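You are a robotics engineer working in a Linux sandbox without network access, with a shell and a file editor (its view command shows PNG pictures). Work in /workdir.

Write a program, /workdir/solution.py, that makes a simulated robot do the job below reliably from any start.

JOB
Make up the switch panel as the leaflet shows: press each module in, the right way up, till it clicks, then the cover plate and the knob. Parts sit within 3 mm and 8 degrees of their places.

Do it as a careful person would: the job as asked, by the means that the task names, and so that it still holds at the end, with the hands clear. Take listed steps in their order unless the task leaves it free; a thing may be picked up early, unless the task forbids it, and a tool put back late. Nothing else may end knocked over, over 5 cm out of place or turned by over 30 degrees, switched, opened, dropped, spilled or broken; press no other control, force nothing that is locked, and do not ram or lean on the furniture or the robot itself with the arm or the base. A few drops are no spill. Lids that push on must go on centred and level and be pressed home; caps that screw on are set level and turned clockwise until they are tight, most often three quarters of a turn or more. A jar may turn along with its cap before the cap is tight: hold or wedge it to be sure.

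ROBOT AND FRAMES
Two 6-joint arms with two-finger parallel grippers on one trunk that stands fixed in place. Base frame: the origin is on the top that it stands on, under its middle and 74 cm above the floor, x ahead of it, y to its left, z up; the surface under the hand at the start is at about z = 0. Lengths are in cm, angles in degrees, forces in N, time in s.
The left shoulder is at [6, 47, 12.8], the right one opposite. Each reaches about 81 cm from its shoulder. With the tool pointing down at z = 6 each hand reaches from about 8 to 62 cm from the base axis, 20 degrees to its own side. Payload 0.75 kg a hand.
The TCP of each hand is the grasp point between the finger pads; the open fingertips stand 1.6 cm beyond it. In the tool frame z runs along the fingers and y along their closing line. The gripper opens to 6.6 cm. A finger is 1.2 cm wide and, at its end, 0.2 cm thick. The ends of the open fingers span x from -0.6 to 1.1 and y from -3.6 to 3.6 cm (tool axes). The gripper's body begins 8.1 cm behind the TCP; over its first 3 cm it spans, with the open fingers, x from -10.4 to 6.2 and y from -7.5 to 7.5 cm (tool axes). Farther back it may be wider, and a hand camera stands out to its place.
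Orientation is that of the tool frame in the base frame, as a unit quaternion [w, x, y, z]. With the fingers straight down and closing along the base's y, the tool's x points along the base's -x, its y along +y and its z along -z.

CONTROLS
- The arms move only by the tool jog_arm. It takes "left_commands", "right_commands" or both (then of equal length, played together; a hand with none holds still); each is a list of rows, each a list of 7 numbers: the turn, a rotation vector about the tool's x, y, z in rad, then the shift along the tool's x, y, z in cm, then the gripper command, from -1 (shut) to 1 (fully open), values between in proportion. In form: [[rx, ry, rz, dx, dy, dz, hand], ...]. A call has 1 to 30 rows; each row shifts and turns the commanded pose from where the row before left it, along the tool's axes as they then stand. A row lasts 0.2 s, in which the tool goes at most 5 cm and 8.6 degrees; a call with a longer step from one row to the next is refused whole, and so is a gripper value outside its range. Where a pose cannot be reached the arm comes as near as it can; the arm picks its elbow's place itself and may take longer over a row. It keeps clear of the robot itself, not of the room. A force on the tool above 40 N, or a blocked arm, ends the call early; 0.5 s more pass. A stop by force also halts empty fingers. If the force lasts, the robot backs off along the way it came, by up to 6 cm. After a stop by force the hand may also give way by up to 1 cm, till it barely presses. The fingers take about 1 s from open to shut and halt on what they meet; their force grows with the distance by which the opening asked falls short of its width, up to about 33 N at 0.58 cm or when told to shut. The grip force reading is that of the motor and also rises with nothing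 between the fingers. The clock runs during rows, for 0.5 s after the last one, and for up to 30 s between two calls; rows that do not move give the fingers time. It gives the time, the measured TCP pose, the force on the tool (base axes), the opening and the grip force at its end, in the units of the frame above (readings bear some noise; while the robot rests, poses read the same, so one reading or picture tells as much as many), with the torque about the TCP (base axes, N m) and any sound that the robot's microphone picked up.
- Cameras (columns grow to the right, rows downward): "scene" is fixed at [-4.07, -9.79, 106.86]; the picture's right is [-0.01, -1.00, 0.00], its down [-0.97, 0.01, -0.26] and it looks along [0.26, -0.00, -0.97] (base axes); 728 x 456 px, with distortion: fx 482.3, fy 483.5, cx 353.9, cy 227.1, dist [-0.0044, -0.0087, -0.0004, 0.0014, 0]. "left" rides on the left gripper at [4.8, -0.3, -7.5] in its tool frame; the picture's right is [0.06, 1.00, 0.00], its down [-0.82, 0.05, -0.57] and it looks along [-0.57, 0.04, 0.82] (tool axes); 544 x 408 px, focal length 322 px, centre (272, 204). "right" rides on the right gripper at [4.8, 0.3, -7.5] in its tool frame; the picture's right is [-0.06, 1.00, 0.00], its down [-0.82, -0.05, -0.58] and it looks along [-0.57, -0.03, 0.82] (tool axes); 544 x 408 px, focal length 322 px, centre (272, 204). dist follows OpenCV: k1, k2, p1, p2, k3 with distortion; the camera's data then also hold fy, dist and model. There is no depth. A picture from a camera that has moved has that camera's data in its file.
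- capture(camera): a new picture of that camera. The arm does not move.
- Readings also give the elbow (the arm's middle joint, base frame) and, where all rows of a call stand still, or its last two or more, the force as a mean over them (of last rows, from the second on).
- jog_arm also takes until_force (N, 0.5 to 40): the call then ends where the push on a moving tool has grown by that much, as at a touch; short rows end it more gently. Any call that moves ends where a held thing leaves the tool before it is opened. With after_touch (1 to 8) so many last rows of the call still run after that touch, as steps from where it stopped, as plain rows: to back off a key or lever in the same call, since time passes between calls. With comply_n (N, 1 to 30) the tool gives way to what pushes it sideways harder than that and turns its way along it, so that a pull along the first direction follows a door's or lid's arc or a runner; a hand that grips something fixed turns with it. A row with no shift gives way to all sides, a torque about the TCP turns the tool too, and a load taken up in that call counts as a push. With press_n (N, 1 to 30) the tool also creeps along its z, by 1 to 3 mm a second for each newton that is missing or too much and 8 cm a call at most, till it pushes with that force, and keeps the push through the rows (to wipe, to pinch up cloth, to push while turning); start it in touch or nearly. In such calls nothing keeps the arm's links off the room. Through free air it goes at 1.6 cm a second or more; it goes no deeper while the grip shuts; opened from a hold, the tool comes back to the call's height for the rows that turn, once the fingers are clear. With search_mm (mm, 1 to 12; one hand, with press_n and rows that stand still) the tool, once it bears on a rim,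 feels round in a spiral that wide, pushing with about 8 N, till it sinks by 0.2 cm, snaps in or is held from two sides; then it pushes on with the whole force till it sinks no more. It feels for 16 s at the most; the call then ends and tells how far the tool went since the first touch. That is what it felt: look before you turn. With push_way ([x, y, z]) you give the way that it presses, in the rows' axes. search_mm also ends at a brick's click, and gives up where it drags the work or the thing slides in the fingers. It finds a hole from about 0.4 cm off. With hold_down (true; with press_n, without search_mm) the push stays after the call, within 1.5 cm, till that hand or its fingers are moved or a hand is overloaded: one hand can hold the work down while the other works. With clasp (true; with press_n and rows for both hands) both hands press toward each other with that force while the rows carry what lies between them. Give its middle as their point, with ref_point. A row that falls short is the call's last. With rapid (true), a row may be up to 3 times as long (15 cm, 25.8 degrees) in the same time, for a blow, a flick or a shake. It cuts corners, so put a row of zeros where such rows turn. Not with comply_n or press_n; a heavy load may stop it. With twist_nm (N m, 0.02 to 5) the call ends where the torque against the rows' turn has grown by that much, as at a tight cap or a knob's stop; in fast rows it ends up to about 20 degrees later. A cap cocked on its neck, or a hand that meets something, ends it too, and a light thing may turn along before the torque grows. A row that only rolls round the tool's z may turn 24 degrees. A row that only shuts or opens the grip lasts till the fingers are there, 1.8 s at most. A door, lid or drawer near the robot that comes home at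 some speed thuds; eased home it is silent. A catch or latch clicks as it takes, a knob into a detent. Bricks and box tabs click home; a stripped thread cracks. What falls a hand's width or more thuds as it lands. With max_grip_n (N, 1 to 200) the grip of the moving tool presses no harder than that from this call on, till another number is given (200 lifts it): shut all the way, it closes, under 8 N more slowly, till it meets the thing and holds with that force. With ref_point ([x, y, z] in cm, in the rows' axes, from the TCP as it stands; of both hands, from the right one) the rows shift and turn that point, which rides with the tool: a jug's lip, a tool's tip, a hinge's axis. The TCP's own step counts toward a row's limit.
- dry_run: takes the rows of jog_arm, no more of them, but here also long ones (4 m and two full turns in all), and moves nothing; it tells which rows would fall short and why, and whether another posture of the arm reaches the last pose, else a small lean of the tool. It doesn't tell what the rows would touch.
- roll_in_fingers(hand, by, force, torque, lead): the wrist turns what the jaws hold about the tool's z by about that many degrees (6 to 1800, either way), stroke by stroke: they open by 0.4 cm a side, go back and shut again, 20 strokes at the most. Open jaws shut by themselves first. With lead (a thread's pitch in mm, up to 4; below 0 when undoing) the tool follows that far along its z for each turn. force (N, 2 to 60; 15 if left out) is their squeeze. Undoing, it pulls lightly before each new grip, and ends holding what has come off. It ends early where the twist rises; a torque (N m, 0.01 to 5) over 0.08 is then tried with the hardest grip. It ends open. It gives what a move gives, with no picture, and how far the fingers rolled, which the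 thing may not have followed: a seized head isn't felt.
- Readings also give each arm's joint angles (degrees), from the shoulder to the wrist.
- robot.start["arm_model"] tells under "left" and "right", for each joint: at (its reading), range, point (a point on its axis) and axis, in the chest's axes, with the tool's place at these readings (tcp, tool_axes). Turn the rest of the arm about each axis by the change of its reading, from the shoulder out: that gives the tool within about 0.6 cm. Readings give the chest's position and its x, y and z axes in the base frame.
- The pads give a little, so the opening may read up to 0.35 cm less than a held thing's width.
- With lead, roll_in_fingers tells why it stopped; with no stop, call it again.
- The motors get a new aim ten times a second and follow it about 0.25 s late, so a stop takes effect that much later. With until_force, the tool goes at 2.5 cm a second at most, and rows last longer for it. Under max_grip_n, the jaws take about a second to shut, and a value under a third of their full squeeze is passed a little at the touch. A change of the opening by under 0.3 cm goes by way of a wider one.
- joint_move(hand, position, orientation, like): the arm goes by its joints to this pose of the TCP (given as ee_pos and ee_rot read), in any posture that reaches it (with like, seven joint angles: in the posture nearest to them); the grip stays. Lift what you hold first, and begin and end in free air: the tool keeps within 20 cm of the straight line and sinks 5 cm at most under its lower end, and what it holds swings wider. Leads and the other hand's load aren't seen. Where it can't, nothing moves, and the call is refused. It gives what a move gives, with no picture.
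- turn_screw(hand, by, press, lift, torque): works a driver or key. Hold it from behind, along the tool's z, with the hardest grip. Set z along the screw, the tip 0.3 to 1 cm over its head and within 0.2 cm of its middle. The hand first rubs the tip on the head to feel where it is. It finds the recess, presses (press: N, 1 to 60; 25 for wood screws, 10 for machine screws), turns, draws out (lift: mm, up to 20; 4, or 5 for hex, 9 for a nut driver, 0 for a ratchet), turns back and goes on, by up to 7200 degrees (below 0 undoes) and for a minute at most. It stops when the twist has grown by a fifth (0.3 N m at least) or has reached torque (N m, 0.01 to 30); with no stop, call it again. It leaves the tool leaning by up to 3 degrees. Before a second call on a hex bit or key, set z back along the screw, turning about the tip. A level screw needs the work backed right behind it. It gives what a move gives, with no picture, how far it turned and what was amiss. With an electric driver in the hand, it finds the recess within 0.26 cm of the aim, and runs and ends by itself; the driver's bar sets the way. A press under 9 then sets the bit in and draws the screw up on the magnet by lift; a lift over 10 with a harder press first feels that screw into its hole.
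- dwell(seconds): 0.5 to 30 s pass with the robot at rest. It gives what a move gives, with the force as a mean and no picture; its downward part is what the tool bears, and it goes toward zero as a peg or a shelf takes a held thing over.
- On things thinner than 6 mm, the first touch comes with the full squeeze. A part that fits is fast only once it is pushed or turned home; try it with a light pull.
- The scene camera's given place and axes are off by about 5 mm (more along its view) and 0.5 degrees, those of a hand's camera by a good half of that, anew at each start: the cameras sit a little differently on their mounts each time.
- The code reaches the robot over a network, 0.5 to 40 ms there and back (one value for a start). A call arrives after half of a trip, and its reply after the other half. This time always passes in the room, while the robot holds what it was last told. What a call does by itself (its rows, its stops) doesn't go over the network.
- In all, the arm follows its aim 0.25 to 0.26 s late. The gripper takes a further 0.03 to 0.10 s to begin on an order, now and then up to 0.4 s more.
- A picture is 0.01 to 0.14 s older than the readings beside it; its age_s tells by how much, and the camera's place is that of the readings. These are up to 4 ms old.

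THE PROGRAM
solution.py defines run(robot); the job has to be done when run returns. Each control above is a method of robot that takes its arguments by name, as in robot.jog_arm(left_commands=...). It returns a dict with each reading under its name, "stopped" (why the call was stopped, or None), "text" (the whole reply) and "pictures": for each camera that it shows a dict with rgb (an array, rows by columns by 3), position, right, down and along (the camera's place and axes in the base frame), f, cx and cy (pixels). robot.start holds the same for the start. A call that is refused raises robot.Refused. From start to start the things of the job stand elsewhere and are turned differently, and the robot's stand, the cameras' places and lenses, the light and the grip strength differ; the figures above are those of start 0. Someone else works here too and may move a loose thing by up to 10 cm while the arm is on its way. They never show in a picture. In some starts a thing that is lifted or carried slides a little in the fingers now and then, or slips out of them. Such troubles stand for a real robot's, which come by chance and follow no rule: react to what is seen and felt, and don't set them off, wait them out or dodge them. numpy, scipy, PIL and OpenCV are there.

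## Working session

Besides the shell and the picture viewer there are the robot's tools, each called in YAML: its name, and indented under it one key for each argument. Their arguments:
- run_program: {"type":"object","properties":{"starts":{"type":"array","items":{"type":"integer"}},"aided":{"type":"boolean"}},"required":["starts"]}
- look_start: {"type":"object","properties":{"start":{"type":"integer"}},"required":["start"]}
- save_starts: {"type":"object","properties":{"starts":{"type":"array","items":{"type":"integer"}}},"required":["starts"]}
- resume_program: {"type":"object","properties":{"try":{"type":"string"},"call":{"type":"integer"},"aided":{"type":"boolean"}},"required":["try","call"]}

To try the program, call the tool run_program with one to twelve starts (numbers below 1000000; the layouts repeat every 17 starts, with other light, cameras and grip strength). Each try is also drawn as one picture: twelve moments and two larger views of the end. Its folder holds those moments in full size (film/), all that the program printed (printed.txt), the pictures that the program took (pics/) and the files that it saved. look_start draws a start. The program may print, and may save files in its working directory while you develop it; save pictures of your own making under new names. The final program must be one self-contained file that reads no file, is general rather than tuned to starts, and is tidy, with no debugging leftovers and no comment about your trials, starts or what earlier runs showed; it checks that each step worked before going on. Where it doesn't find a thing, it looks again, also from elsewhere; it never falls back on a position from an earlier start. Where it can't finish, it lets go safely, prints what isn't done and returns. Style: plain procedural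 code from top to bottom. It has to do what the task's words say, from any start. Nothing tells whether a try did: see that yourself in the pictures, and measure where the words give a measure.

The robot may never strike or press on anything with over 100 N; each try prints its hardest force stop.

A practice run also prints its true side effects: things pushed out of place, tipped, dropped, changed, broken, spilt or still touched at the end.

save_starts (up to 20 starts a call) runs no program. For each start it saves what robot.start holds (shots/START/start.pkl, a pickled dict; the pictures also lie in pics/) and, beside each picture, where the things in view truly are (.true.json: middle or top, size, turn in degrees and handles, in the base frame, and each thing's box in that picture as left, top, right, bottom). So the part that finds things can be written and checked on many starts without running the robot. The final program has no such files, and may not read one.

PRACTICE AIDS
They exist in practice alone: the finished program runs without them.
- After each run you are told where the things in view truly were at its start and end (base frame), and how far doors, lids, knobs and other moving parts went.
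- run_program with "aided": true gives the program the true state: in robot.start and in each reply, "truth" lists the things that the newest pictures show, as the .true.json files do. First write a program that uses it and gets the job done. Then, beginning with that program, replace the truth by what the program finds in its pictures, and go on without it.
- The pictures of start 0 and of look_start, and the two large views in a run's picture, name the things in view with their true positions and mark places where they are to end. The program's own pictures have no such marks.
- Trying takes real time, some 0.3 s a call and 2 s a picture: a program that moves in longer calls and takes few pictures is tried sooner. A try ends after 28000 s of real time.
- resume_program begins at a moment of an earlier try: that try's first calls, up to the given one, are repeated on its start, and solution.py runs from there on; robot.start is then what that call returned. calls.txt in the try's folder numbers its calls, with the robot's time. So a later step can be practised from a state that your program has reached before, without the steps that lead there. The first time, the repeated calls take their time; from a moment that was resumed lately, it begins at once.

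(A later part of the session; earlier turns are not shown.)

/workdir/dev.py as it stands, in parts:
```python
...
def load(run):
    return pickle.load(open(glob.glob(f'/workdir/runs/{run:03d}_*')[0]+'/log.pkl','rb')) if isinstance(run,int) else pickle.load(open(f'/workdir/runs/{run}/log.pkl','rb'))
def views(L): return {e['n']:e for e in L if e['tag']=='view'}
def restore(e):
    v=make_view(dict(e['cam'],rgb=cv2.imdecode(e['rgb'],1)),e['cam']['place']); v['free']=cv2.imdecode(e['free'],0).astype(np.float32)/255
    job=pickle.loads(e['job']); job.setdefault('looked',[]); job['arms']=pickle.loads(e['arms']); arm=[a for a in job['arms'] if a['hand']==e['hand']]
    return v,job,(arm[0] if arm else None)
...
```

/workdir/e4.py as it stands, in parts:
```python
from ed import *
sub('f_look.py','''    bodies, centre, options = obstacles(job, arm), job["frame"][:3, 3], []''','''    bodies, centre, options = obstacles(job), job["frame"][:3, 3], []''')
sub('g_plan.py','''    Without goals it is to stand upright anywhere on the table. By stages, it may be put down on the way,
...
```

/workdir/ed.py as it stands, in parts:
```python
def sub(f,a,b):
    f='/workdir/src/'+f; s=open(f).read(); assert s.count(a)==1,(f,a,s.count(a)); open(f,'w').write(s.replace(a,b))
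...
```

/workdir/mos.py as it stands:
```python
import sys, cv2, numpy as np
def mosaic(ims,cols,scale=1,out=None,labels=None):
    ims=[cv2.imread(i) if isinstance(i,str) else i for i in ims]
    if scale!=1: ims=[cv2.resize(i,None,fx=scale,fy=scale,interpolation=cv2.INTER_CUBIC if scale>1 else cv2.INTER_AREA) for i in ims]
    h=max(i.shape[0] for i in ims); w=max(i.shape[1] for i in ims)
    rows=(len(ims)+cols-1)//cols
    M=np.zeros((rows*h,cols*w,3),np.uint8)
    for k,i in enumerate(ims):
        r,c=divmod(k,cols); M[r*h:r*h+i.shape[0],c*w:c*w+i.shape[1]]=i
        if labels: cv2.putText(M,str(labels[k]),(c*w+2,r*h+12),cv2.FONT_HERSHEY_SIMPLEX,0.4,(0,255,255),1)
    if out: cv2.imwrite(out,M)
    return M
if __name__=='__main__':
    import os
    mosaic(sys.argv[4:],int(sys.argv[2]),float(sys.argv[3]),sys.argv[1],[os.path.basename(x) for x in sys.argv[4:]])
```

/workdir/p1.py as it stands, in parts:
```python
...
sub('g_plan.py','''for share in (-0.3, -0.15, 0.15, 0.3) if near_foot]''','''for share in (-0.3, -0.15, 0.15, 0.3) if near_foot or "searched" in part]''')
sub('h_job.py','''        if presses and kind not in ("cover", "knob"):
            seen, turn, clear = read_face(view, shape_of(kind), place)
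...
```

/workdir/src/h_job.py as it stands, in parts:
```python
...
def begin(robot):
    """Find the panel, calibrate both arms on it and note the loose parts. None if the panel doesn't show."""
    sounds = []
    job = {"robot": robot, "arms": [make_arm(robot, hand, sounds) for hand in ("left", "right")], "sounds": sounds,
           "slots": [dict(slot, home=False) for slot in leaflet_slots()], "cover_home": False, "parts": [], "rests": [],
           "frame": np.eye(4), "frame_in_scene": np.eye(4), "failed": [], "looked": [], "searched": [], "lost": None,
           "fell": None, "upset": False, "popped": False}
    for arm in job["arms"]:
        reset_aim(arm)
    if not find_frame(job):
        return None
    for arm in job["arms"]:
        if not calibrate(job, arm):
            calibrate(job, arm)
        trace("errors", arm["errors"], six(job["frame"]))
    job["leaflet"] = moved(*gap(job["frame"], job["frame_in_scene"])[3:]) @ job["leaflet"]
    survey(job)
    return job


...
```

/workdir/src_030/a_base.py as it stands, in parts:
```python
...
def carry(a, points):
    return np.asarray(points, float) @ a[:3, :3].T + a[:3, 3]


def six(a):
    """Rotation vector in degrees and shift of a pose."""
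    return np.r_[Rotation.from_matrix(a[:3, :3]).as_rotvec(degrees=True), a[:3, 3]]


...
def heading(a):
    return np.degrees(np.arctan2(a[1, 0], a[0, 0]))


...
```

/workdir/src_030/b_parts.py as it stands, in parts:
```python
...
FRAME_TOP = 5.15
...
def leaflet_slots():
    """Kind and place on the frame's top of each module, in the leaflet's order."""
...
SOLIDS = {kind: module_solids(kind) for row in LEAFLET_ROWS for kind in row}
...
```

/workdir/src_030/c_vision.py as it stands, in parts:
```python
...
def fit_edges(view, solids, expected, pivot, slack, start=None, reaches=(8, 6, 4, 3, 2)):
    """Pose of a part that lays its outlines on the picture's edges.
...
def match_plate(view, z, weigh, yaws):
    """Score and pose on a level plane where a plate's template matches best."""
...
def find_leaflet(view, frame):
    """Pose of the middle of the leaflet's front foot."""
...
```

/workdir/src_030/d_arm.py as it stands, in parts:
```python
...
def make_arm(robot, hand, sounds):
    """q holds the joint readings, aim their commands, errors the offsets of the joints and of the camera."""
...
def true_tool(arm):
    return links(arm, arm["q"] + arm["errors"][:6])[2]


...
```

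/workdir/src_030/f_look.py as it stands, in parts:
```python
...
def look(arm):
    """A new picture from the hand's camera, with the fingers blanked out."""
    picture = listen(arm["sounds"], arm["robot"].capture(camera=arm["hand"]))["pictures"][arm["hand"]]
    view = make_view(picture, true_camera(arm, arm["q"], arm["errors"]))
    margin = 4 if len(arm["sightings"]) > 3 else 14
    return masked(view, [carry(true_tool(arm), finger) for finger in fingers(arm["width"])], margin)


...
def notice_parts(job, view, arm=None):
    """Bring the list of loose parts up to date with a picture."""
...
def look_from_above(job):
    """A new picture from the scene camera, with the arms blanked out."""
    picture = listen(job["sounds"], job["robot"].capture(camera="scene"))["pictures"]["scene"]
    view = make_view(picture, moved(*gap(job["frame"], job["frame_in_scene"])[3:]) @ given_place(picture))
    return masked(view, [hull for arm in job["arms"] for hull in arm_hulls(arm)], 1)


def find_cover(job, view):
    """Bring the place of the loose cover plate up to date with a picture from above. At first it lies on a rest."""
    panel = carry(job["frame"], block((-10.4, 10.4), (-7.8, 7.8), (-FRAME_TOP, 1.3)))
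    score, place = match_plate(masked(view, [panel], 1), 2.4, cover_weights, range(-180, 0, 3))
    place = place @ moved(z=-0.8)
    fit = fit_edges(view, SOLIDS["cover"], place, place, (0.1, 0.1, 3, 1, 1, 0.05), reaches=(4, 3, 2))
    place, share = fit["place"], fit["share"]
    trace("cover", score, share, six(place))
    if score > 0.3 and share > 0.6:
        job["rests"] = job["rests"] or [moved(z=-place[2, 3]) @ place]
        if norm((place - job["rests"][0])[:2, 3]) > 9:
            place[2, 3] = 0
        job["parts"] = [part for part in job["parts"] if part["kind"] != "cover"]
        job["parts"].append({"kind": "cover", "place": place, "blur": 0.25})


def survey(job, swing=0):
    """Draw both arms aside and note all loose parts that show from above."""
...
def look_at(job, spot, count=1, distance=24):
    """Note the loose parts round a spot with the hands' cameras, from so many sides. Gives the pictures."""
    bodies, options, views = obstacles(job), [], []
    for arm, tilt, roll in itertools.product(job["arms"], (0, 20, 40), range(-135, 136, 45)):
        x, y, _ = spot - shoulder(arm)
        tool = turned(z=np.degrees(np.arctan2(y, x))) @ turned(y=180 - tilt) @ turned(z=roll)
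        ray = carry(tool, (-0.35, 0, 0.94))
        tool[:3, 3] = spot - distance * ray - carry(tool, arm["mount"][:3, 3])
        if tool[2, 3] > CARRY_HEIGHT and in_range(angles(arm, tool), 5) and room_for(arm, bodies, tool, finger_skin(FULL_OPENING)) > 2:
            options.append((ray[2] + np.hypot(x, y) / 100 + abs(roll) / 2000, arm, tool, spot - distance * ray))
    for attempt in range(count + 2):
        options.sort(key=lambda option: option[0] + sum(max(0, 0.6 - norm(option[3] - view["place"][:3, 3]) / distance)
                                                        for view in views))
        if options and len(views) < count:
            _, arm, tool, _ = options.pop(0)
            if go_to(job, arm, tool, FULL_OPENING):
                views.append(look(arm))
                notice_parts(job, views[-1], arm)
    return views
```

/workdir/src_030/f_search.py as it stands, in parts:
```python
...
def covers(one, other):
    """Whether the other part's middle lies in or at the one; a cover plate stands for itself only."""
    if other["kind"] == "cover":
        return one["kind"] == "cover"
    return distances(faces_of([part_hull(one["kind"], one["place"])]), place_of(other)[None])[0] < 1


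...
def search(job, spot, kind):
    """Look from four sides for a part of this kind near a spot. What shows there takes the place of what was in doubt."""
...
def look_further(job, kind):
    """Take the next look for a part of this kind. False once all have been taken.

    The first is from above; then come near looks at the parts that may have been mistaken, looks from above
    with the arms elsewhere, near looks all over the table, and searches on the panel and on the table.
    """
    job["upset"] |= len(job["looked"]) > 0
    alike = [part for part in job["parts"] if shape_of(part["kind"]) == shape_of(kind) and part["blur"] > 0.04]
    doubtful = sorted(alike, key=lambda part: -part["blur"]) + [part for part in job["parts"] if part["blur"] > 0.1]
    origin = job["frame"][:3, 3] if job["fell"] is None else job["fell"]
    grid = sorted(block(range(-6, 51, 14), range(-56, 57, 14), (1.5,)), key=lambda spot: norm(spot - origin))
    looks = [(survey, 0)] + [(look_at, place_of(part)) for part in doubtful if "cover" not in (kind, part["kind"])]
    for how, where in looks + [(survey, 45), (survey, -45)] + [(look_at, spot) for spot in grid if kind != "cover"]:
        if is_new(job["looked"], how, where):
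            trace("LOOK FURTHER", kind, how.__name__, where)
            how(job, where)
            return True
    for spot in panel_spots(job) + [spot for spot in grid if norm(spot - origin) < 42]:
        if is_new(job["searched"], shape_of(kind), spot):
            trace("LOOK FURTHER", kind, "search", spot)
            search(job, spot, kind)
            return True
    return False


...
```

View /workdir/v/a.png

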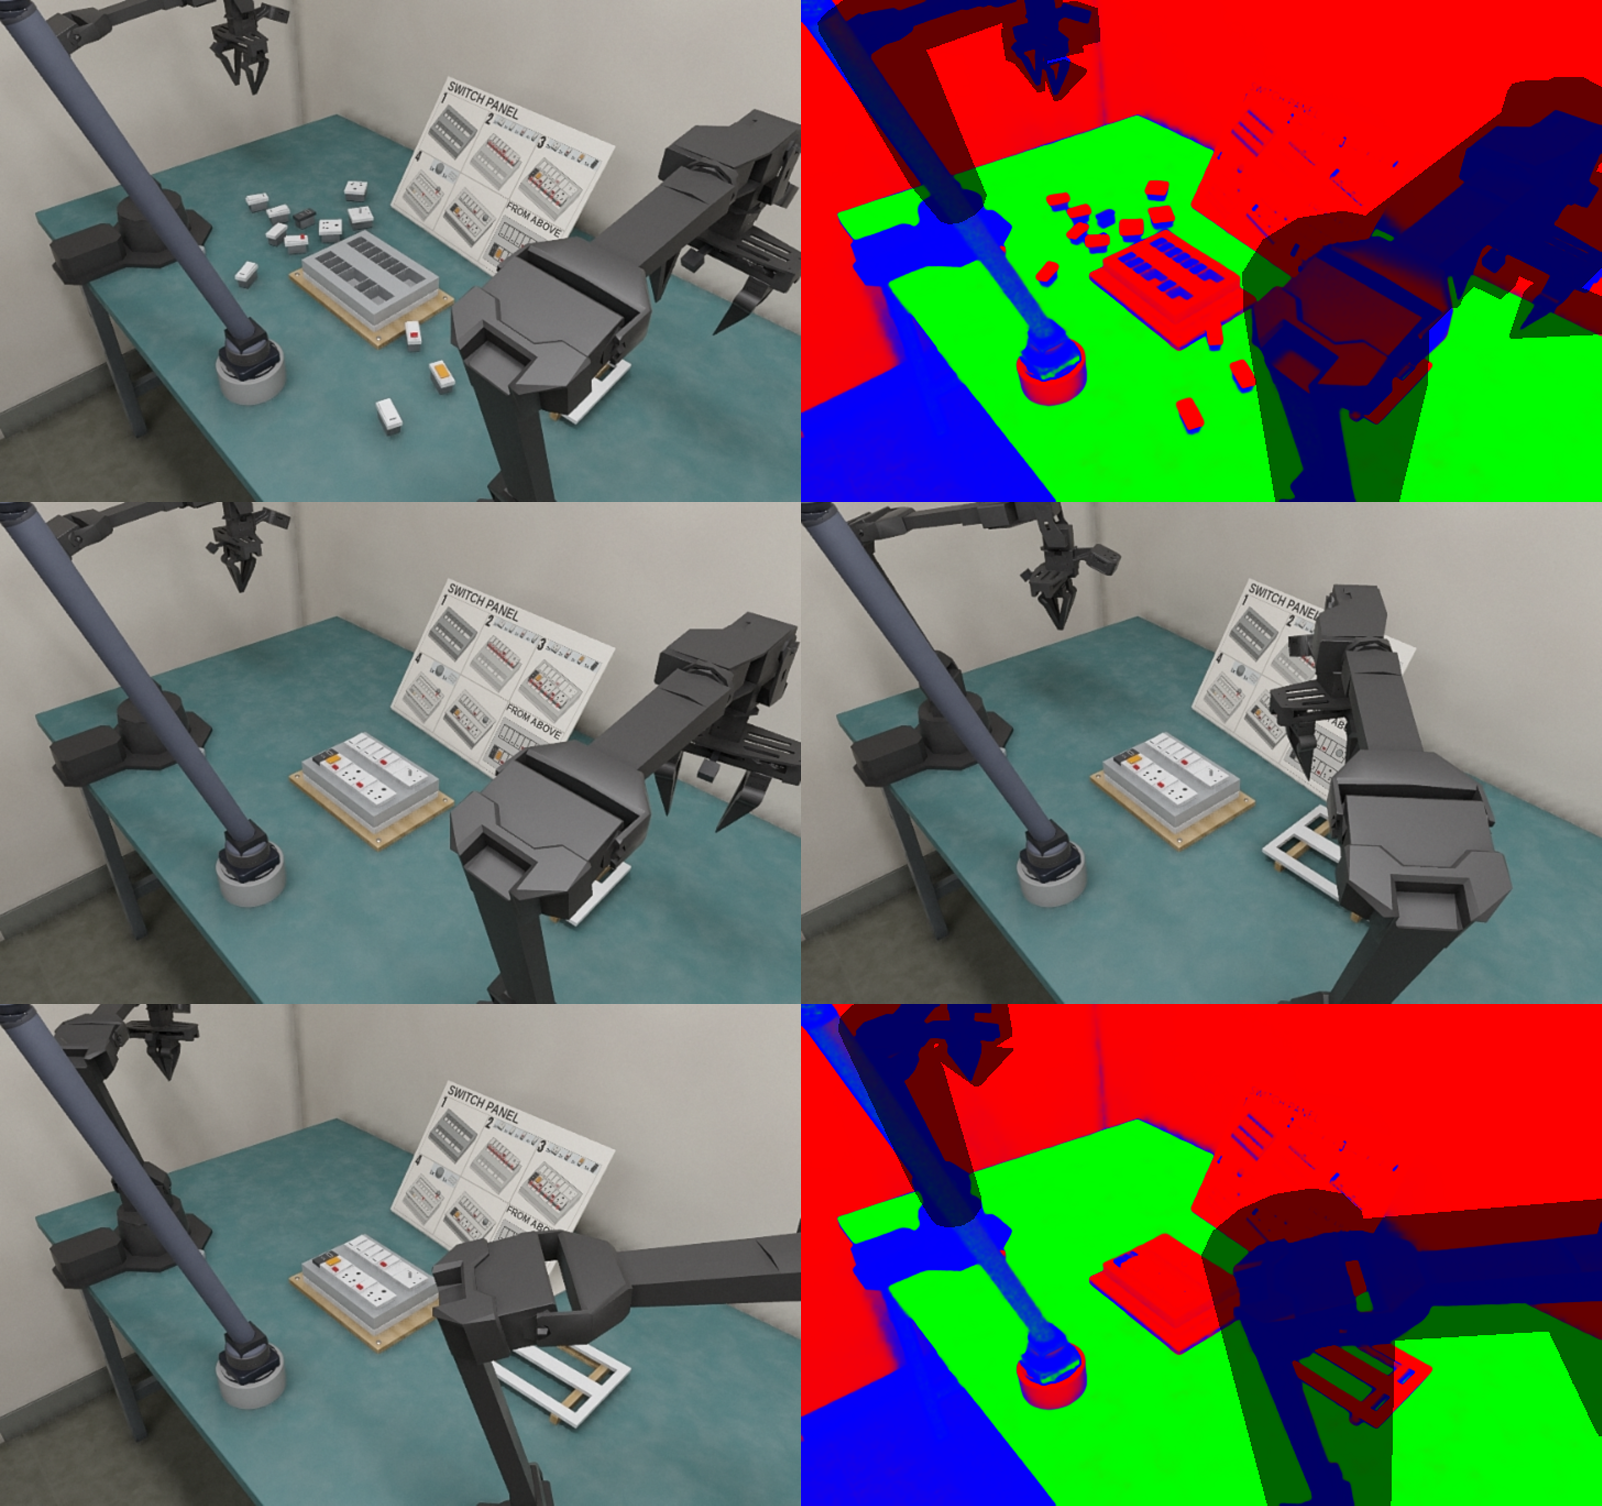

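```bash
cd /workdir && cat > t73.py <<'E'
exec(open("dev.py").read())
for run,true in (('032_start100',(35.8,-27.6)),('030_start57',None)):
    L=load(run); V=views(L); out=[]
    for n,e in V.items():
        if e['hand'] is None or not 390<n<(700 if true else 530): continue
        v,job,arm=restore(e)
        if arm['held'] or true_tool(arm)[2,3]<13.5: continue
        def trace(*a): out.append((n,)+a[1:])
        job['rests']=[]; find_cover(job,v)
    for n,sc,sh,p in out:
        if sc>0.12: print(run,n,round(sc,2),round(sh,2),p[2:])
    print(len(out))
E
time python3 t73.py
```

```text
032_start100 402 0.5 0.85 [-87.86  35.74 -27.81   1.67]
032_start100 404 0.55 1.0 [-87.78  35.74 -27.72   1.66]
032_start100 410 0.34 0.76 [-87.85  35.81 -28.06   1.67]
032_start100 413 0.56 0.99 [-87.92  35.66 -27.81   1.62]
032_start100 416 0.44 0.8 [-87.9   35.74 -27.75   1.65]
032_start100 419 0.23 0.99 [-87.83  35.79 -27.75   1.6 ]
032_start100 421 0.3 0.89 [-87.84  35.61 -26.49   1.61]
032_start100 426 0.17 0.47 [-89.15  35.27 -27.96   1.57]
032_start100 429 0.17 0.68 [-87.95  35.17 -27.82   1.6 ]
032_start100 432 0.23 0.99 [-87.77  35.78 -27.75   1.64]
032_start100 435 0.15 1.0 [-87.98  35.68 -27.89   1.61]
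032_start100 440 0.12 0.37 [-95.25  39.    -2.87   1.6 ]
032_start100 458 0.43 1.0 [-87.77  35.75 -27.78   1.63]
032_start100 460 0.56 0.97 [-87.85  35.8  -27.75   1.65]
032_start100 479 0.13 0.31 [-87.76  42.24 -27.43   1.6 ]
032_start100 489 0.4 1.0 [-87.82  35.74 -27.84   1.65]
032_start100 582 0.35 0.99 [-87.86  35.73 -27.8    1.64]
032_start100 599 0.33 0.41 [-89.07  35.67 -28.46   1.6 ]
032_start100 602 0.34 0.97 [-87.82  35.77 -27.74   1.65]
032_start100 607 0.34 0.59 [-87.85  35.   -27.91   1.59]
40
030_start57 467 0.15 0.38 [-90.62  37.49 -14.86   1.6 ]
030_start57 469 0.15 0.59 [-88.77  41.67 -46.93   1.61]
030_start57 472 0.16 0.9 [-89.33  34.54 -45.58   1.61]
030_start57 474 0.15 0.42 [-86.25  41.34 -45.41   1.6 ]
030_start57 489 0.46 0.95 [-88.89  34.66 -47.12   1.53]
030_start57 495 0.49 0.84 [-88.83  34.75 -47.03   1.47]
030_start57 509 0.12 0.85 [-88.71  34.79 -46.4    1.62]
030_start57 521 0.3 0.66 [-88.84  34.36 -46.95   1.65]
29
real	0m32.450s
user	0m32.336s
sys	0m0.192s
```

```bash
cd /workdir && cat > p2.py <<'E'
from ed import *
sub('f_look.py','''                views.append(look(arm))
                notice_parts(job, views[-1], arm)
''','''                views.append(look(arm))
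                if cover_missing(job):
                    find_cover(job, views[-1])
                notice_parts(job, views[-1], arm)
''')
sub('f_look.py','''def find_cover(job, view):
    """Bring the place of the loose cover plate up to date with a picture from above. At first it lies on a rest."""
''','''def cover_missing(job):
    return not job["cover_home"] and not any(part["kind"] == "cover" for part in job["parts"])


def find_cover(job, view):
    """Bring the place of the loose cover plate up to date with a picture. At first it lies on a rest.

    Its bars may have been taken for other parts before; these are struck off.
    """
''')
sub('f_look.py','''        job["parts"] = [part for part in job["parts"] if part["kind"] != "cover"]
        job["parts"].append({"kind": "cover", "place": place, "blur": 0.25})
''','''        cover = {"kind": "cover", "place": place, "blur": 0.25}
        job["parts"] = [part for part in job["parts"] if part["kind"] != "cover" and ("searched" in part or not covers(cover, part))]
        job["parts"].append(cover)
''')
sub('f_search.py''' if False else 'f_search.py','''[(look_at, spot) for spot in grid if kind != "cover"]''','''[(look_at, spot) for spot in grid]''')
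sub('h_job.py','''    survey(job)
    return job
''','''    while look_further(job, "cover") and cover_missing(job):
        pass
    return job
''')
E
python3 p2.py; cat > t74.py <<'E'
exec(open("dev.py").read())
import os
seen=set()
for d in sorted(glob.glob('runs/0[23]*_start*')):
    s=d.split('start')[1]
    if s in seen or not os.path.exists(d+'/log.pkl') or int(d[5:8])<24: continue
    t=open(d+'/trace.txt').read().split('\n')
    fr=[l for l in t if ' frame ' in l]; 
    if not fr: continue
    seen.add(s)
    e=next(e for e in pickle.load(open(d+'/log.pkl','rb')) if e['tag']=='view' and e['hand'] is None)
    cv=[l.split()[3:5] for l in t if ' cover 0' in l]
    print(s,e['cam']['place'][:3,3].round(),e['cam']['place'][:3,2].round(2),round(e['cam']['f']),[l.split()[3:5] for l in fr],cv[0])
E
python3 t74.py
```

```text
11 [ -3.  -9. 115.] [ 0.25  0.04 -0.97] 535 [['0.51', '1.00']] ['0.59', '1.00']
15 [ -4.  10. 111.] [ 0.24 -0.   -0.97] 492 [['0.52', '1.00']] ['0.63', '1.00']
34 [-14.   6. 107.] [ 0.35  0.01 -0.94] 529 [['0.49', '1.00']] ['0.58', '1.00']
35 [-20.  26. 141.] [ 0.31 -0.19 -0.93] 612 [['0.53', '1.00']] ['0.57', '1.00']
36 [-12.  -9. 107.] [ 0.39  0.02 -0.92] 612 [['0.57', '1.00']] ['0.64', '1.00']
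37 [ -2. -10. 112.] [ 0.24  0.05 -0.97] 550 [['0.49', '1.00']] ['0.61', '1.00']
38 [-15.  -9. 144.] [ 0.24  0.   -0.97] 612 [['0.53', '1.00']] ['0.61', '1.00']
40 [ -1.   8. 109.] [ 0.23 -0.19 -0.95] 511 [['0.51', '0.99']] ['0.61', '1.00']
41 [  1.   7. 108.] [ 0.23 -0.08 -0.97] 463 [['0.49', '1.00']] ['0.62', '1.00']
43 [-31.  57.  75.] [ 0.54 -0.58 -0.61] 612 [['0.55', '1.00']] ['0.45', '1.00']
44 [-11. -12. 112.] [ 0.34  0.05 -0.94] 612 [['0.48', '1.00']] ['0.63', '1.00']
50 [ -9.  -8. 150.] [ 0.25  0.02 -0.97] 612 [['0.50', '1.00']] ['0.58', '1.00']
51 [ -9. -27. 103.] [ 0.36  0.18 -0.91] 568 [['0.50', '1.00']] ['0.63', '1.00']
52 [  3. -19. 115.] [ 0.2   0.07 -0.98] 562 [['0.46', '1.00']] ['0.60', '1.00']
53 [-10. -17. 106.] [ 0.38  0.11 -0.92] 560 [['0.50', '1.00']] ['0.59', '1.00']
56 [  7.  -6. 108.] [ 0.17 -0.03 -0.99] 412 [['0.47', '1.00']] ['0.57', '1.00']
57 [-16. -24. 144.] [ 0.27  0.05 -0.96] 612 [['0.48', '1.00']] ['0.36', '1.00']
59 [ -4.   9. 115.] [ 0.19 -0.04 -0.98] 440 [['0.50', '1.00']] ['0.58', '1.00']
61 [ -9.   1. 113.] [ 0.25 -0.04 -0.97] 534 [['0.51', '1.00']] ['0.60', '1.00']
63 [-40.   1. 139.] [ 0.4  -0.03 -0.92] 612 [['0.46', '0.81']] ['0.56', '1.00']
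64 [-14.  17. 116.] [ 0.31 -0.06 -0.95] 466 [['0.50', '1.00']] ['0.60', '1.00']
65 [-20.  11. 112.] [ 0.32  0.   -0.95] 440 [['0.51', '1.00']] ['0.49', '1.00']
66 [ -9.   6. 110.] [ 0.25 -0.01 -0.97] 520 [['0.48', '1.00']] ['0.59', '1.00']
67 [-17.   7. 111.] [ 0.33 -0.03 -0.94] 483 [['0.47', '1.00']] ['0.54', '1.00']
100 [-29. -65.  71.] [ 0.55  0.62 -0.57] 563 [['0.44', '0.87']] ['0.05', '0.00']
101 [-18.  -7. 148.] [ 0.26  0.02 -0.97] 612 [['0.48', '1.00']] ['0.57', '1.00']
102 [ -8.  19. 104.] [ 0.32 -0.14 -0.94] 515 [['0.50', '1.00']] ['0.56', '1.00']
103 [-17.  -6. 110.] [ 0.43 -0.01 -0.9 ] 612 [['0.57', '1.00']] ['0.64', '1.00']
104 [-22.   3. 140.] [ 0.29 -0.02 -0.96] 612 [['0.50', '0.99']] ['0.58', '1.00']
105 [  6. -10. 113.] [ 0.16  0.02 -0.99] 525 [['0.50', '0.99']] ['0.63', '1.00']
106 [-10.  -9. 145.] [ 0.2   0.   -0.98] 612 [['0.52', '1.00']] ['0.65', '1.00']
107 [  7. -16. 109.] [ 0.11  0.01 -0.99] 497 [['0.49', '0.99']] ['0.62', '1.00']
108 [-16. -23. 144.] [ 0.27  0.04 -0.96] 612 [['0.51', '1.00']] ['0.39', '1.00']
109 [  3. -16. 109.] [ 0.26  0.06 -0.96] 571 [['0.51', '1.00']] ['0.62', '1.00']
110 [ -3.  10. 114.] [ 0.18 -0.06 -0.98] 428 [['0.49', '1.00']] ['0.54', '1.00']
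111 [  5. -29. 109.] [ 0.2   0.26 -0.95] 490 [['0.40', '1.00']] ['0.60', '1.00']
```

save_starts:
  starts: [200,201,202,203,204,205,206,207,208,209,210,211,212,213,214,215,216,217,218,219]

```text
shots/200: start.pkl, pics/000_scene.true.json, pics/000_right.true.json, pics/000_left.true.json
shots/201: start.pkl, pics/000_scene.true.json, pics/000_right.true.json, pics/000_left.true.json
shots/202: start.pkl, pics/000_scene.true.json, pics/000_right.true.json, pics/000_left.true.json
shots/203: start.pkl, pics/000_scene.true.json, pics/000_right.true.json, pics/000_left.true.json
shots/204: start.pkl, pics/000_scene.true.json, pics/000_right.true.json, pics/000_left.true.json
shots/205: start.pkl, pics/000_scene.true.json, pics/000_right.true.json, pics/000_left.true.json
shots/206: start.pkl, pics/000_scene.true.json, pics/000_right.true.json, pics/000_left.true.json
shots/207: start.pkl, pics/000_scene.true.json, pics/000_right.true.json, pics/000_left.true.json
shots/208: start.pkl, pics/000_scene.true.json, pics/000_right.true.json, pics/000_left.true.json
shots/209: start.pkl, pics/000_scene.true.json, pics/000_right.true.json, pics/000_left.true.json
shots/210: start.pkl, pics/000_scene.true.json, pics/000_right.true.json, pics/000_left.true.json
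shots/211: start.pkl, pics/000_scene.true.json, pics/000_right.true.json, pics/000_left.true.json
shots/212: start.pkl, pics/000_scene.true.json, pics/000_right.true.json, pics/000_left.true.json
shots/213: start.pkl, pics/000_scene.true.json, pics/000_right.true.json, pics/000_left.true.json
shots/214: start.pkl, pics/000_scene.true.json, pics/000_right.true.json, pics/000_left.true.json
shots/215: start.pkl, pics/000_scene.true.json, pics/000_right.true.json, pics/000_left.true.json
shots/216: start.pkl, pics/000_scene.true.json, pics/000_right.true.json, pics/000_left.true.json
shots/217: start.pkl, pics/000_scene.true.json, pics/000_right.true.json, pics/000_left.true.json
shots/218: start.pkl, pics/000_scene.true.json, pics/000_right.true.json, pics/000_left.true.json
shots/219: start.pkl, pics/000_scene.true.json, pics/000_right.true.json, pics/000_left.true.json
```

```bash
cd /workdir && cat > t75.py <<'E'
import pickle,glob,numpy as np,sys
for d in sorted(glob.glob('shots/*/start.pkl'),key=lambda p:int(p.split('/')[1])):
    s=int(d.split('/')[1]); p=pickle.load(open(d,'rb'))['pictures']['scene']
    pos=np.array(p['position']); 
    if pos[2]<100 or abs(pos[1])>30 or pos[0]<-30 or pos[0]>12: print(s,s%17,pos.round(),np.round(p['along'],2),round(p['f']))
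print(len(glob.glob('shots/*/start.pkl')))
E
python3 t75.py; df -h /workdir | tail -1
```

```text
5 5 [-39.  35.  67.] [ 0.67 -0.45 -0.59] 574
13 13 [-23.  43.  97.] [ 0.44 -0.36 -0.82] 510
16 16 [-11. -38. 145.] [ 0.24  0.25 -0.94] 612
202 15 [-51. -58. 113.] [ 0.5   0.46 -0.73] 612
203 16 [  4.  32. 109.] [ 0.15 -0.3  -0.94] 492
207 3 [  0. -34. 107.] [ 0.19  0.36 -0.91] 492
210 6 [-30.  62.  36.] [ 0.56 -0.8  -0.22] 612
211 7 [-31. -14. 136.] [ 0.4   0.01 -0.92] 612
216 12 [ -9. -30. 109.] [ 0.3   0.22 -0.93] 439
41
/dev/vda        252G  8.6G   73G  11% /
```

```bash
cd /workdir && python3 - <<'E'
import pickle,cv2,numpy as np
from mos import mosaic
ims=[np.ascontiguousarray(np.array(pickle.load(open(f'shots/{s}/start.pkl','rb'))['pictures']['scene']['rgb'])[...,::-1]) for s in (210,202,5,13)]
mosaic(ims,2,1.1,'v/a.png')
E
```

```text
(no output)
```

View /workdir/v/a.png

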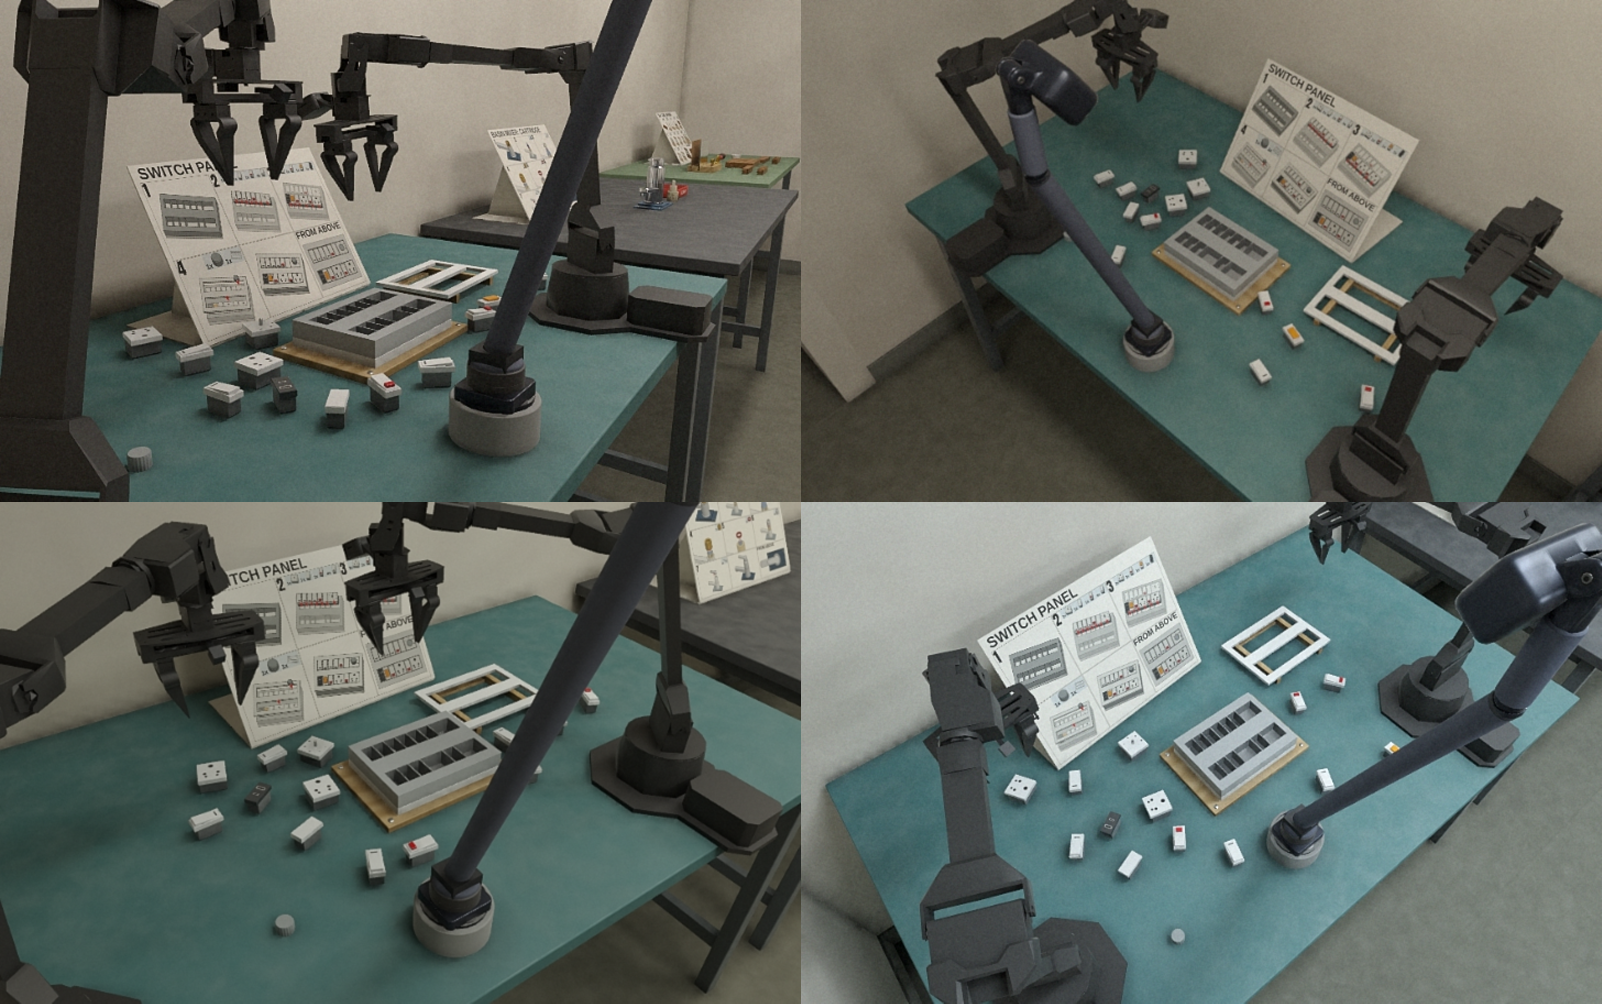

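save_starts:
  starts: [220,221,222,223,224,225,226,227,228,229,230,231,232,233,234,235,236,237,238,239]

```text
shots/220: start.pkl, pics/000_scene.true.json, pics/000_right.true.json, pics/000_left.true.json
shots/221: start.pkl, pics/000_scene.true.json, pics/000_right.true.json, pics/000_left.true.json
shots/222: start.pkl, pics/000_scene.true.json, pics/000_right.true.json, pics/000_left.true.json
shots/223: start.pkl, pics/000_scene.true.json, pics/000_right.true.json, pics/000_left.true.json
shots/224: start.pkl, pics/000_scene.true.json, pics/000_right.true.json, pics/000_left.true.json
shots/225: start.pkl, pics/000_scene.true.json, pics/000_right.true.json, pics/000_left.true.json
shots/226: start.pkl, pics/000_scene.true.json, pics/000_right.true.json, pics/000_left.true.json
shots/227: start.pkl, pics/000_scene.true.json, pics/000_right.true.json, pics/000_left.true.json
shots/228: start.pkl, pics/000_scene.true.json, pics/000_right.true.json, pics/000_left.true.json
shots/229: start.pkl, pics/000_scene.true.json, pics/000_right.true.json, pics/000_left.true.json
shots/230: start.pkl, pics/000_scene.true.json, pics/000_right.true.json, pics/000_left.true.json
shots/231: start.pkl, pics/000_scene.true.json, pics/000_right.true.json, pics/000_left.true.json
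shots/232: start.pkl, pics/000_scene.true.json, pics/000_right.true.json, pics/000_left.true.json
shots/233: start.pkl, pics/000_scene.true.json, pics/000_right.true.json, pics/000_left.true.json
shots/234: start.pkl, pics/000_scene.true.json, pics/000_right.true.json, pics/000_left.true.json
shots/235: start.pkl, pics/000_scene.true.json, pics/000_right.true.json, pics/000_left.true.json
shots/236: start.pkl, pics/000_scene.true.json, pics/000_right.true.json, pics/000_left.true.json
shots/237: start.pkl, pics/000_scene.true.json, pics/000_right.true.json, pics/000_left.true.json
shots/238: start.pkl, pics/000_scene.true.json, pics/000_right.true.json, pics/000_left.true.json
shots/239: start.pkl, pics/000_scene.true.json, pics/000_right.true.json, pics/000_left.true.json
```

save_starts:
  starts: [240,241,242,243,244,245,246,247,248,249,250,251,252,253,254,255,256,257,258,259]

```text
shots/240: start.pkl, pics/000_scene.true.json, pics/000_right.true.json, pics/000_left.true.json
shots/241: start.pkl, pics/000_scene.true.json, pics/000_right.true.json, pics/000_left.true.json
shots/242: start.pkl, pics/000_scene.true.json, pics/000_right.true.json, pics/000_left.true.json
shots/243: start.pkl, pics/000_scene.true.json, pics/000_right.true.json, pics/000_left.true.json
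shots/244: start.pkl, pics/000_scene.true.json, pics/000_right.true.json, pics/000_left.true.json
shots/245: start.pkl, pics/000_scene.true.json, pics/000_right.true.json, pics/000_left.true.json
shots/246: start.pkl, pics/000_scene.true.json, pics/000_right.true.json, pics/000_left.true.json
shots/247: start.pkl, pics/000_scene.true.json, pics/000_right.true.json, pics/000_left.true.json
shots/248: start.pkl, pics/000_scene.true.json, pics/000_right.true.json, pics/000_left.true.json
shots/249: start.pkl, pics/000_scene.true.json, pics/000_right.true.json, pics/000_left.true.json
shots/250: start.pkl, pics/000_scene.true.json, pics/000_right.true.json, pics/000_left.true.json
shots/251: start.pkl, pics/000_scene.true.json, pics/000_right.true.json, pics/000_left.true.json
shots/252: start.pkl, pics/000_scene.true.json, pics/000_right.true.json, pics/000_left.true.json
shots/253: start.pkl, pics/000_scene.true.json, pics/000_right.true.json, pics/000_left.true.json
shots/254: start.pkl, pics/000_scene.true.json, pics/000_right.true.json, pics/000_left.true.json
shots/255: start.pkl, pics/000_scene.true.json, pics/000_right.true.json, pics/000_left.true.json
shots/256: start.pkl, pics/000_scene.true.json, pics/000_right.true.json, pics/000_left.true.json
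shots/257: start.pkl, pics/000_scene.true.json, pics/000_right.true.json, pics/000_left.true.json
shots/258: start.pkl, pics/000_scene.true.json, pics/000_right.true.json, pics/000_left.true.json
shots/259: start.pkl, pics/000_scene.true.json, pics/000_right.true.json, pics/000_left.true.json
```

save_starts:
  starts: [260,261,262,263,264,265,266,267,268,269,270,271,272,273,274,275,276,277,278,279]

```text
shots/260: start.pkl, pics/000_scene.true.json, pics/000_right.true.json, pics/000_left.true.json
shots/261: start.pkl, pics/000_scene.true.json, pics/000_right.true.json, pics/000_left.true.json
shots/262: start.pkl, pics/000_scene.true.json, pics/000_right.true.json, pics/000_left.true.json
shots/263: start.pkl, pics/000_scene.true.json, pics/000_right.true.json, pics/000_left.true.json
shots/264: start.pkl, pics/000_scene.true.json, pics/000_right.true.json, pics/000_left.true.json
shots/265: start.pkl, pics/000_scene.true.json, pics/000_right.true.json, pics/000_left.true.json
shots/266: start.pkl, pics/000_scene.true.json, pics/000_right.true.json, pics/000_left.true.json
shots/267: start.pkl, pics/000_scene.true.json, pics/000_right.true.json, pics/000_left.true.json
shots/268: start.pkl, pics/000_scene.true.json, pics/000_right.true.json, pics/000_left.true.json
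shots/269: start.pkl, pics/000_scene.true.json, pics/000_right.true.json, pics/000_left.true.json
shots/270: start.pkl, pics/000_scene.true.json, pics/000_right.true.json, pics/000_left.true.json
shots/271: start.pkl, pics/000_scene.true.json, pics/000_right.true.json, pics/000_left.true.json
shots/272: start.pkl, pics/000_scene.true.json, pics/000_right.true.json, pics/000_left.true.json
shots/273: start.pkl, pics/000_scene.true.json, pics/000_right.true.json, pics/000_left.true.json
shots/274: start.pkl, pics/000_scene.true.json, pics/000_right.true.json, pics/000_left.true.json
shots/275: start.pkl, pics/000_scene.true.json, pics/000_right.true.json, pics/000_left.true.json
shots/276: start.pkl, pics/000_scene.true.json, pics/000_right.true.json, pics/000_left.true.json
shots/277: start.pkl, pics/000_scene.true.json, pics/000_right.true.json, pics/000_left.true.json
shots/278: start.pkl, pics/000_scene.true.json, pics/000_right.true.json, pics/000_left.true.json
shots/279: start.pkl, pics/000_scene.true.json, pics/000_right.true.json, pics/000_left.true.json
```

```bash
cd /workdir && python3 t75.py && python3 -c "
import json;t=json.load(open('shots/210/pics/000_scene.true.json'));t=t if isinstance(t,list) else t.get('things',t)
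for x in t: 
  if 'module' not in x['name']: print(x)
" && cat > t76.py <<'E'
exec(open("dev.py").read())
class R:
    def __init__(s,st): s.start=st
    def capture(s,camera): return s.start
def setup(s):
    st=pickle.load(open(f'shots/{s}/start.pkl','rb')); robot=R(st); sounds=[]
    job={"robot": robot, "arms": [make_arm(robot, hand, sounds) for hand in ("left", "right")], "sounds": sounds,
           "slots": [dict(slot, home=False) for slot in leaflet_slots()], "cover_home": False, "parts": [], "rests": [],
           "frame": np.eye(4), "frame_in_scene": np.eye(4), "failed": [], "looked": [], "searched": [], "lost": None,
           "fell": None, "upset": False, "popped": False}
    t=json.load(open(f'shots/{s}/pics/000_scene.true.json')); t=t if isinstance(t,list) else t.get('things',t)
    return job,t
if __name__=='__main__':
  S=[int(a) for a in sys.argv[1:]] or sorted(int(d.split('/')[1]) for d in glob.glob('shots/*/start.pkl'))
  for s in S:
    job,t=setup(s); view=look_from_above(job)
    score, frame = match_plate(view, FRAME_TOP, frame_weights, range(-141, -38, 3))
    fit = fit_edges(view, SOLIDS["frame"][:1], frame, frame, (0.01, 0.01, 3, 1, 1, 0.01), reaches=(4, 3, 2))
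    lf=find_leaflet(view,fit['place']); T={x['name']:x for x in t}
    job.update(frame=fit['place'],frame_in_scene=fit['place'],leaflet=lf)
    out=[]
    def trace(*a): out.append(a)
    find_cover(job,view); c=out[-1]
    L=T.get('leaflet'); le=(carry(lf,(0,9.65,0))[:2]-L['centre'][:2]).round(1).tolist()+[round(heading(lf)-L['yaw'])] if L else None
    C=T.get('white cover plate'); ce=(c[3][3:5]-C['centre'][:2]).round(1) if C else None
    print(s,view['place'][:3,3].round(),'frame %.2f %.2f'%(score,fit['share']),six(fit['place'])[2:5].round(1),'leaf',le,'cover %.2f %.2f'%c[1:3],ce,flush=True)
E
time python3 t76.py > t76.out; awk '{print}' t76.out | python3 -c "
import sys,re
for l in sys.stdin:
    m=re.search(r'frame ([\d.]+) ([\d.]+).*leaf (.*) cover ([-\d.]+) ([\d.]+)',l)
    le=eval(m[3])
    if float(m[1])<.42 or float(m[2])<.9 or float(m[4])<.3 or float(m[5])<.9 or le and max(abs(le[0]),abs(le[1]),abs(le[2])/2)>2.5: print(l.strip())
"
```

```text
5 5 [-39.  35.  67.] [ 0.67 -0.45 -0.59] 574
13 13 [-23.  43.  97.] [ 0.44 -0.36 -0.82] 510
16 16 [-11. -38. 145.] [ 0.24  0.25 -0.94] 612
202 15 [-51. -58. 113.] [ 0.5   0.46 -0.73] 612
203 16 [  4.  32. 109.] [ 0.15 -0.3  -0.94] 492
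207 3 [  0. -34. 107.] [ 0.19  0.36 -0.91] 492
210 6 [-30.  62.  36.] [ 0.56 -0.8  -0.22] 612
211 7 [-31. -14. 136.] [ 0.4   0.01 -0.92] 612
216 12 [ -9. -30. 109.] [ 0.3   0.22 -0.93] 439
223 2 [-15.  48.  91.] [ 0.41 -0.46 -0.78] 544
228 7 [-22.  30.  89.] [ 0.47 -0.35 -0.81] 560
232 11 [-13. -34. 145.] [ 0.29  0.25 -0.92] 612
233 12 [-36.  -6. 143.] [ 0.37  0.04 -0.93] 612
235 14 [-12. -47. 143.] [ 0.2   0.38 -0.9 ] 612
259 4 [-23. -33. 140.] [ 0.36  0.22 -0.91] 612
267 12 [-32. -78. 118.] [ 0.38  0.52 -0.76] 590
274 2 [-25. -44.  92.] [ 0.43  0.44 -0.79] 491
101
{'name': 'grey regulator knob', 'centre': [26.6, 26.7, 0.8], 'size': [2.4, 2.4, 1.6], 'yaw': 115.0, 'tilt': 0, 'foot_top_z': [0.0, 1.6], 'box': [115, 406, 139, 430]}
{'name': 'white cover plate', 'centre': [35.4, -46.7, 2.0], 'size': [20.8, 15.6, 0.8], 'yaw': -88.0, 'tilt': 0, 'foot_top_z': [1.6, 2.4], 'box': [342, 236, 453, 272]}
{'name': 'leaflet', 'centre': [56.5, -19.1, 13.3], 'size': [42.0, 19.3, 26.5], 'yaw': -89.0, 'tilt': 0, 'foot_top_z': [0.0, 26.5], 'box': [115, 134, 337, 316]}
{'name': 'beech plate rest', 'centre': [35.4, -46.7, 0.8], 'size': [15.2, 16.0, 1.6], 'yaw': -88.0, 'tilt': 0, 'foot_top_z': [0.0, 1.6], 'box': [348, 243, 448, 276]}
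1 [ -4. -13. 114.] frame 0.56 1.00 [-90.   27.   -4.4] leaf [0.4, 0.7, 0] cover 0.24 1.00 [-0.5  0.5]
5 [-39.  35.  67.] frame 0.44 0.93 [-90.8  28.3 -17. ] leaf [1.7, -2.5, -1] cover 0.29 0.74 [ 0.5 -2.2]
6 [-25. -26. 140.] frame 0.43 1.00 [-90.1  29.  -13.2] leaf [2.2, 1.9, -1] cover 0.23 1.00 [1.5 1.8]
7 [ -6.   2. 106.] frame 0.40 0.95 [-89.7  26.8  -9.9] leaf [1.2, -0.4, -6] cover 0.26 0.48 [ 5.8 -0.4]
16 [-11. -38. 145.] frame 0.23 0.97 [-90.2  24.8  -3.6] leaf [-0.6, -0.4, -2] cover 0.59 1.00 [-0.7  0.3]
24 [ -8.   4. 105.] frame 0.38 0.89 [-90.   27.3 -10.6] leaf [2.8, -1.5, -8] cover 0.21 0.45 [ 7.4 -1.6]
26 [ -2.   6. 112.] frame 0.43 1.00 [-89.7  26.5  -4.5] leaf [-0.2, 0.9, -4] cover 0.27 1.00 [-1.2  1. ]
203 [  4.  32. 109.] frame 0.47 1.00 [-90.2  27.   -4.5] leaf [-0.2, 0.9, 0] cover 0.09 0.45 [-12.3  27.3]
205 [ -8. -22. 112.] frame 0.57 1.00 [-90.2  27.6  -5.6] leaf [0.3, -0.4, 0] cover 0.21 0.49 [7.1 0.5]
208 [ -7.  10. 108.] frame 0.43 1.00 [-90.   27.4  -3.3] leaf [1.0, 1.9, 3] cover 0.12 1.00 [-0.3  2.1]
209 [  8. -10. 109.] frame 0.37 0.91 [-89.5  25.1 -14.1] leaf [-0.3, 1.3, 1] cover 0.23 1.00 [-0.4  1.2]
210 [-30.  62.  36.] frame 0.40 0.97 [-87.9  29.2 -38.7] leaf [-0.0, -0.8, -1] cover 0.17 0.71 [-3.4 25.1]
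211 [-31. -14. 136.] frame 0.53 1.00 [-89.9  27.9  -9. ] leaf [-2.5, 2.2, 8] cover 0.12 1.00 [0.4 1.1]
222 [ -4.  23. 108.] frame 0.47 1.00 [-89.8  29.   -4.2] leaf None cover 0.11 0.28 [-5.2  3. ]
225 [  2.   1. 111.] frame 0.33 0.92 [-89.9  26.2  -5. ] leaf [1.5, 0.1, -1] cover 0.43 1.00 [ 1.1 -0.3]
226 [  1.   2. 106.] frame 0.48 1.00 [-89.7  28.1 -14.7] leaf [1.4, 0.1, 5] cover 0.11 0.52 [-6.7  0.7]
227 [-21. -16. 142.] frame 0.49 1.00 [-90.2  27.7 -14.7] leaf [0.3, 0.4, -1] cover 0.22 0.36 [7.2 0.6]
228 [-22.  30.  89.] frame 0.55 0.93 [-89.8  27.7  -9.5] leaf [-1.6, 11.5, -20] cover 0.36 1.00 [0.1 0.6]
230 [  4.  -4. 113.] frame 0.41 1.00 [-90.   27.5  -4.9] leaf None cover 0.54 1.00 [-0.2  0.2]
237 [-11.  -8. 150.] frame 0.34 1.00 [-89.7  27.1  -5.4] leaf [0.5, -0.6, 0] cover 0.49 1.00 [ 0.5 -0.3]
239 [ -4. -13. 114.] frame 0.51 1.00 [-89.6  27.5  -6.2] leaf [0.2, -1.3, 2] cover 0.27 0.96 [ 0.2 -1.4]
243 [-15.   8. 138.] frame 0.46 0.99 [-90.   26.4 -15.8] leaf [-7.5, -0.2, 21] cover 0.20 1.00 [-1.2 -0.7]
244 [-12. -11. 145.] frame 0.40 1.00 [-90.4  27.4 -14.8] leaf [-0.1, 0.0, 1] cover 0.30 1.00 [-0.5  0.3]
245 [-15.  -3. 141.] frame 0.55 1.00 [-89.8  26.8  -9.9] leaf [0.0, 0.2, -2] cover 0.17 0.34 [ 5.8 -0.5]
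247 [-12.  12. 108.] frame 0.47 1.00 [-90.2  27.   -5.8] leaf [-0.3, -0.9, 0] cover 0.13 0.30 [ 7.1 -1.1]
256 [ -2.  -5. 114.] frame 0.47 1.00 [-90.   27.8  -5.4] leaf None cover 0.14 1.00 [ 0.2 -0.4]
257 [-18. -28. 140.] frame 0.35 0.85 [-90.1  24.4  -5.1] leaf [-0.4, -0.7, 0] cover 0.38 1.00 [-0.6  0.1]
258 [  6. -14. 113.] frame 0.54 0.89 [-90.1  28.9   4.8] leaf None cover 0.61 1.00 [ 1.3 -0.4]
259 [-23. -33. 140.] frame 0.49 1.00 [-89.8  25.8  -4.3] leaf [-7.6, 2.3, 19] cover 0.36 1.00 [-1.8  0.6]
260 [  7.  -6. 108.] frame 0.45 1.00 [-90.4  27.4 -14.5] leaf [-0.4, 0.6, -1] cover 0.13 1.00 [-0.6  0.7]
261 [-18. -10. 143.] frame 0.50 1.00 [-90.2  26.6 -14.4] leaf [-0.8, 1.1, 1] cover 0.19 0.36 [5.4 1.2]
262 [-14.  16. 138.] frame 0.56 1.00 [-89.9  26.8 -10.3] leaf [-0.6, -0.2, -2] cover 0.13 1.00 [-0.8 -0.3]
271 [-15.  17. 147.] frame 0.48 1.00 [-89.7  27.7  -5.3] leaf [1.0, -0.1, 2] cover 0.14 0.31 [ 6.7 -1.7]
273 [ -5.  -2. 113.] frame 0.48 1.00 [-90.5  27.7  -5.2] leaf None cover 0.12 1.00 [ 0.  -0.3]
277 [  6.  -4. 108.] frame 0.29 0.92 [-89.9  25.  -14.9] leaf [-0.4, 0.4, 1] cover 0.40 1.00 [-0.8  0.6]
278 [-19.  -8. 143.] frame 0.49 1.00 [-90.   28.3 -16.4] leaf [0.9, -1.3, -1] cover 0.26 1.00 [ 0.9 -1.6]
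279 [-22.   4. 138.] frame 0.46 1.00 [-90.4  27.4  -9.2] leaf [1.7, -0.1, -8] cover 0.17 0.42 [6.  0.5]
real	2m27.627s
user	2m17.145s
sys	0m14.345s
```

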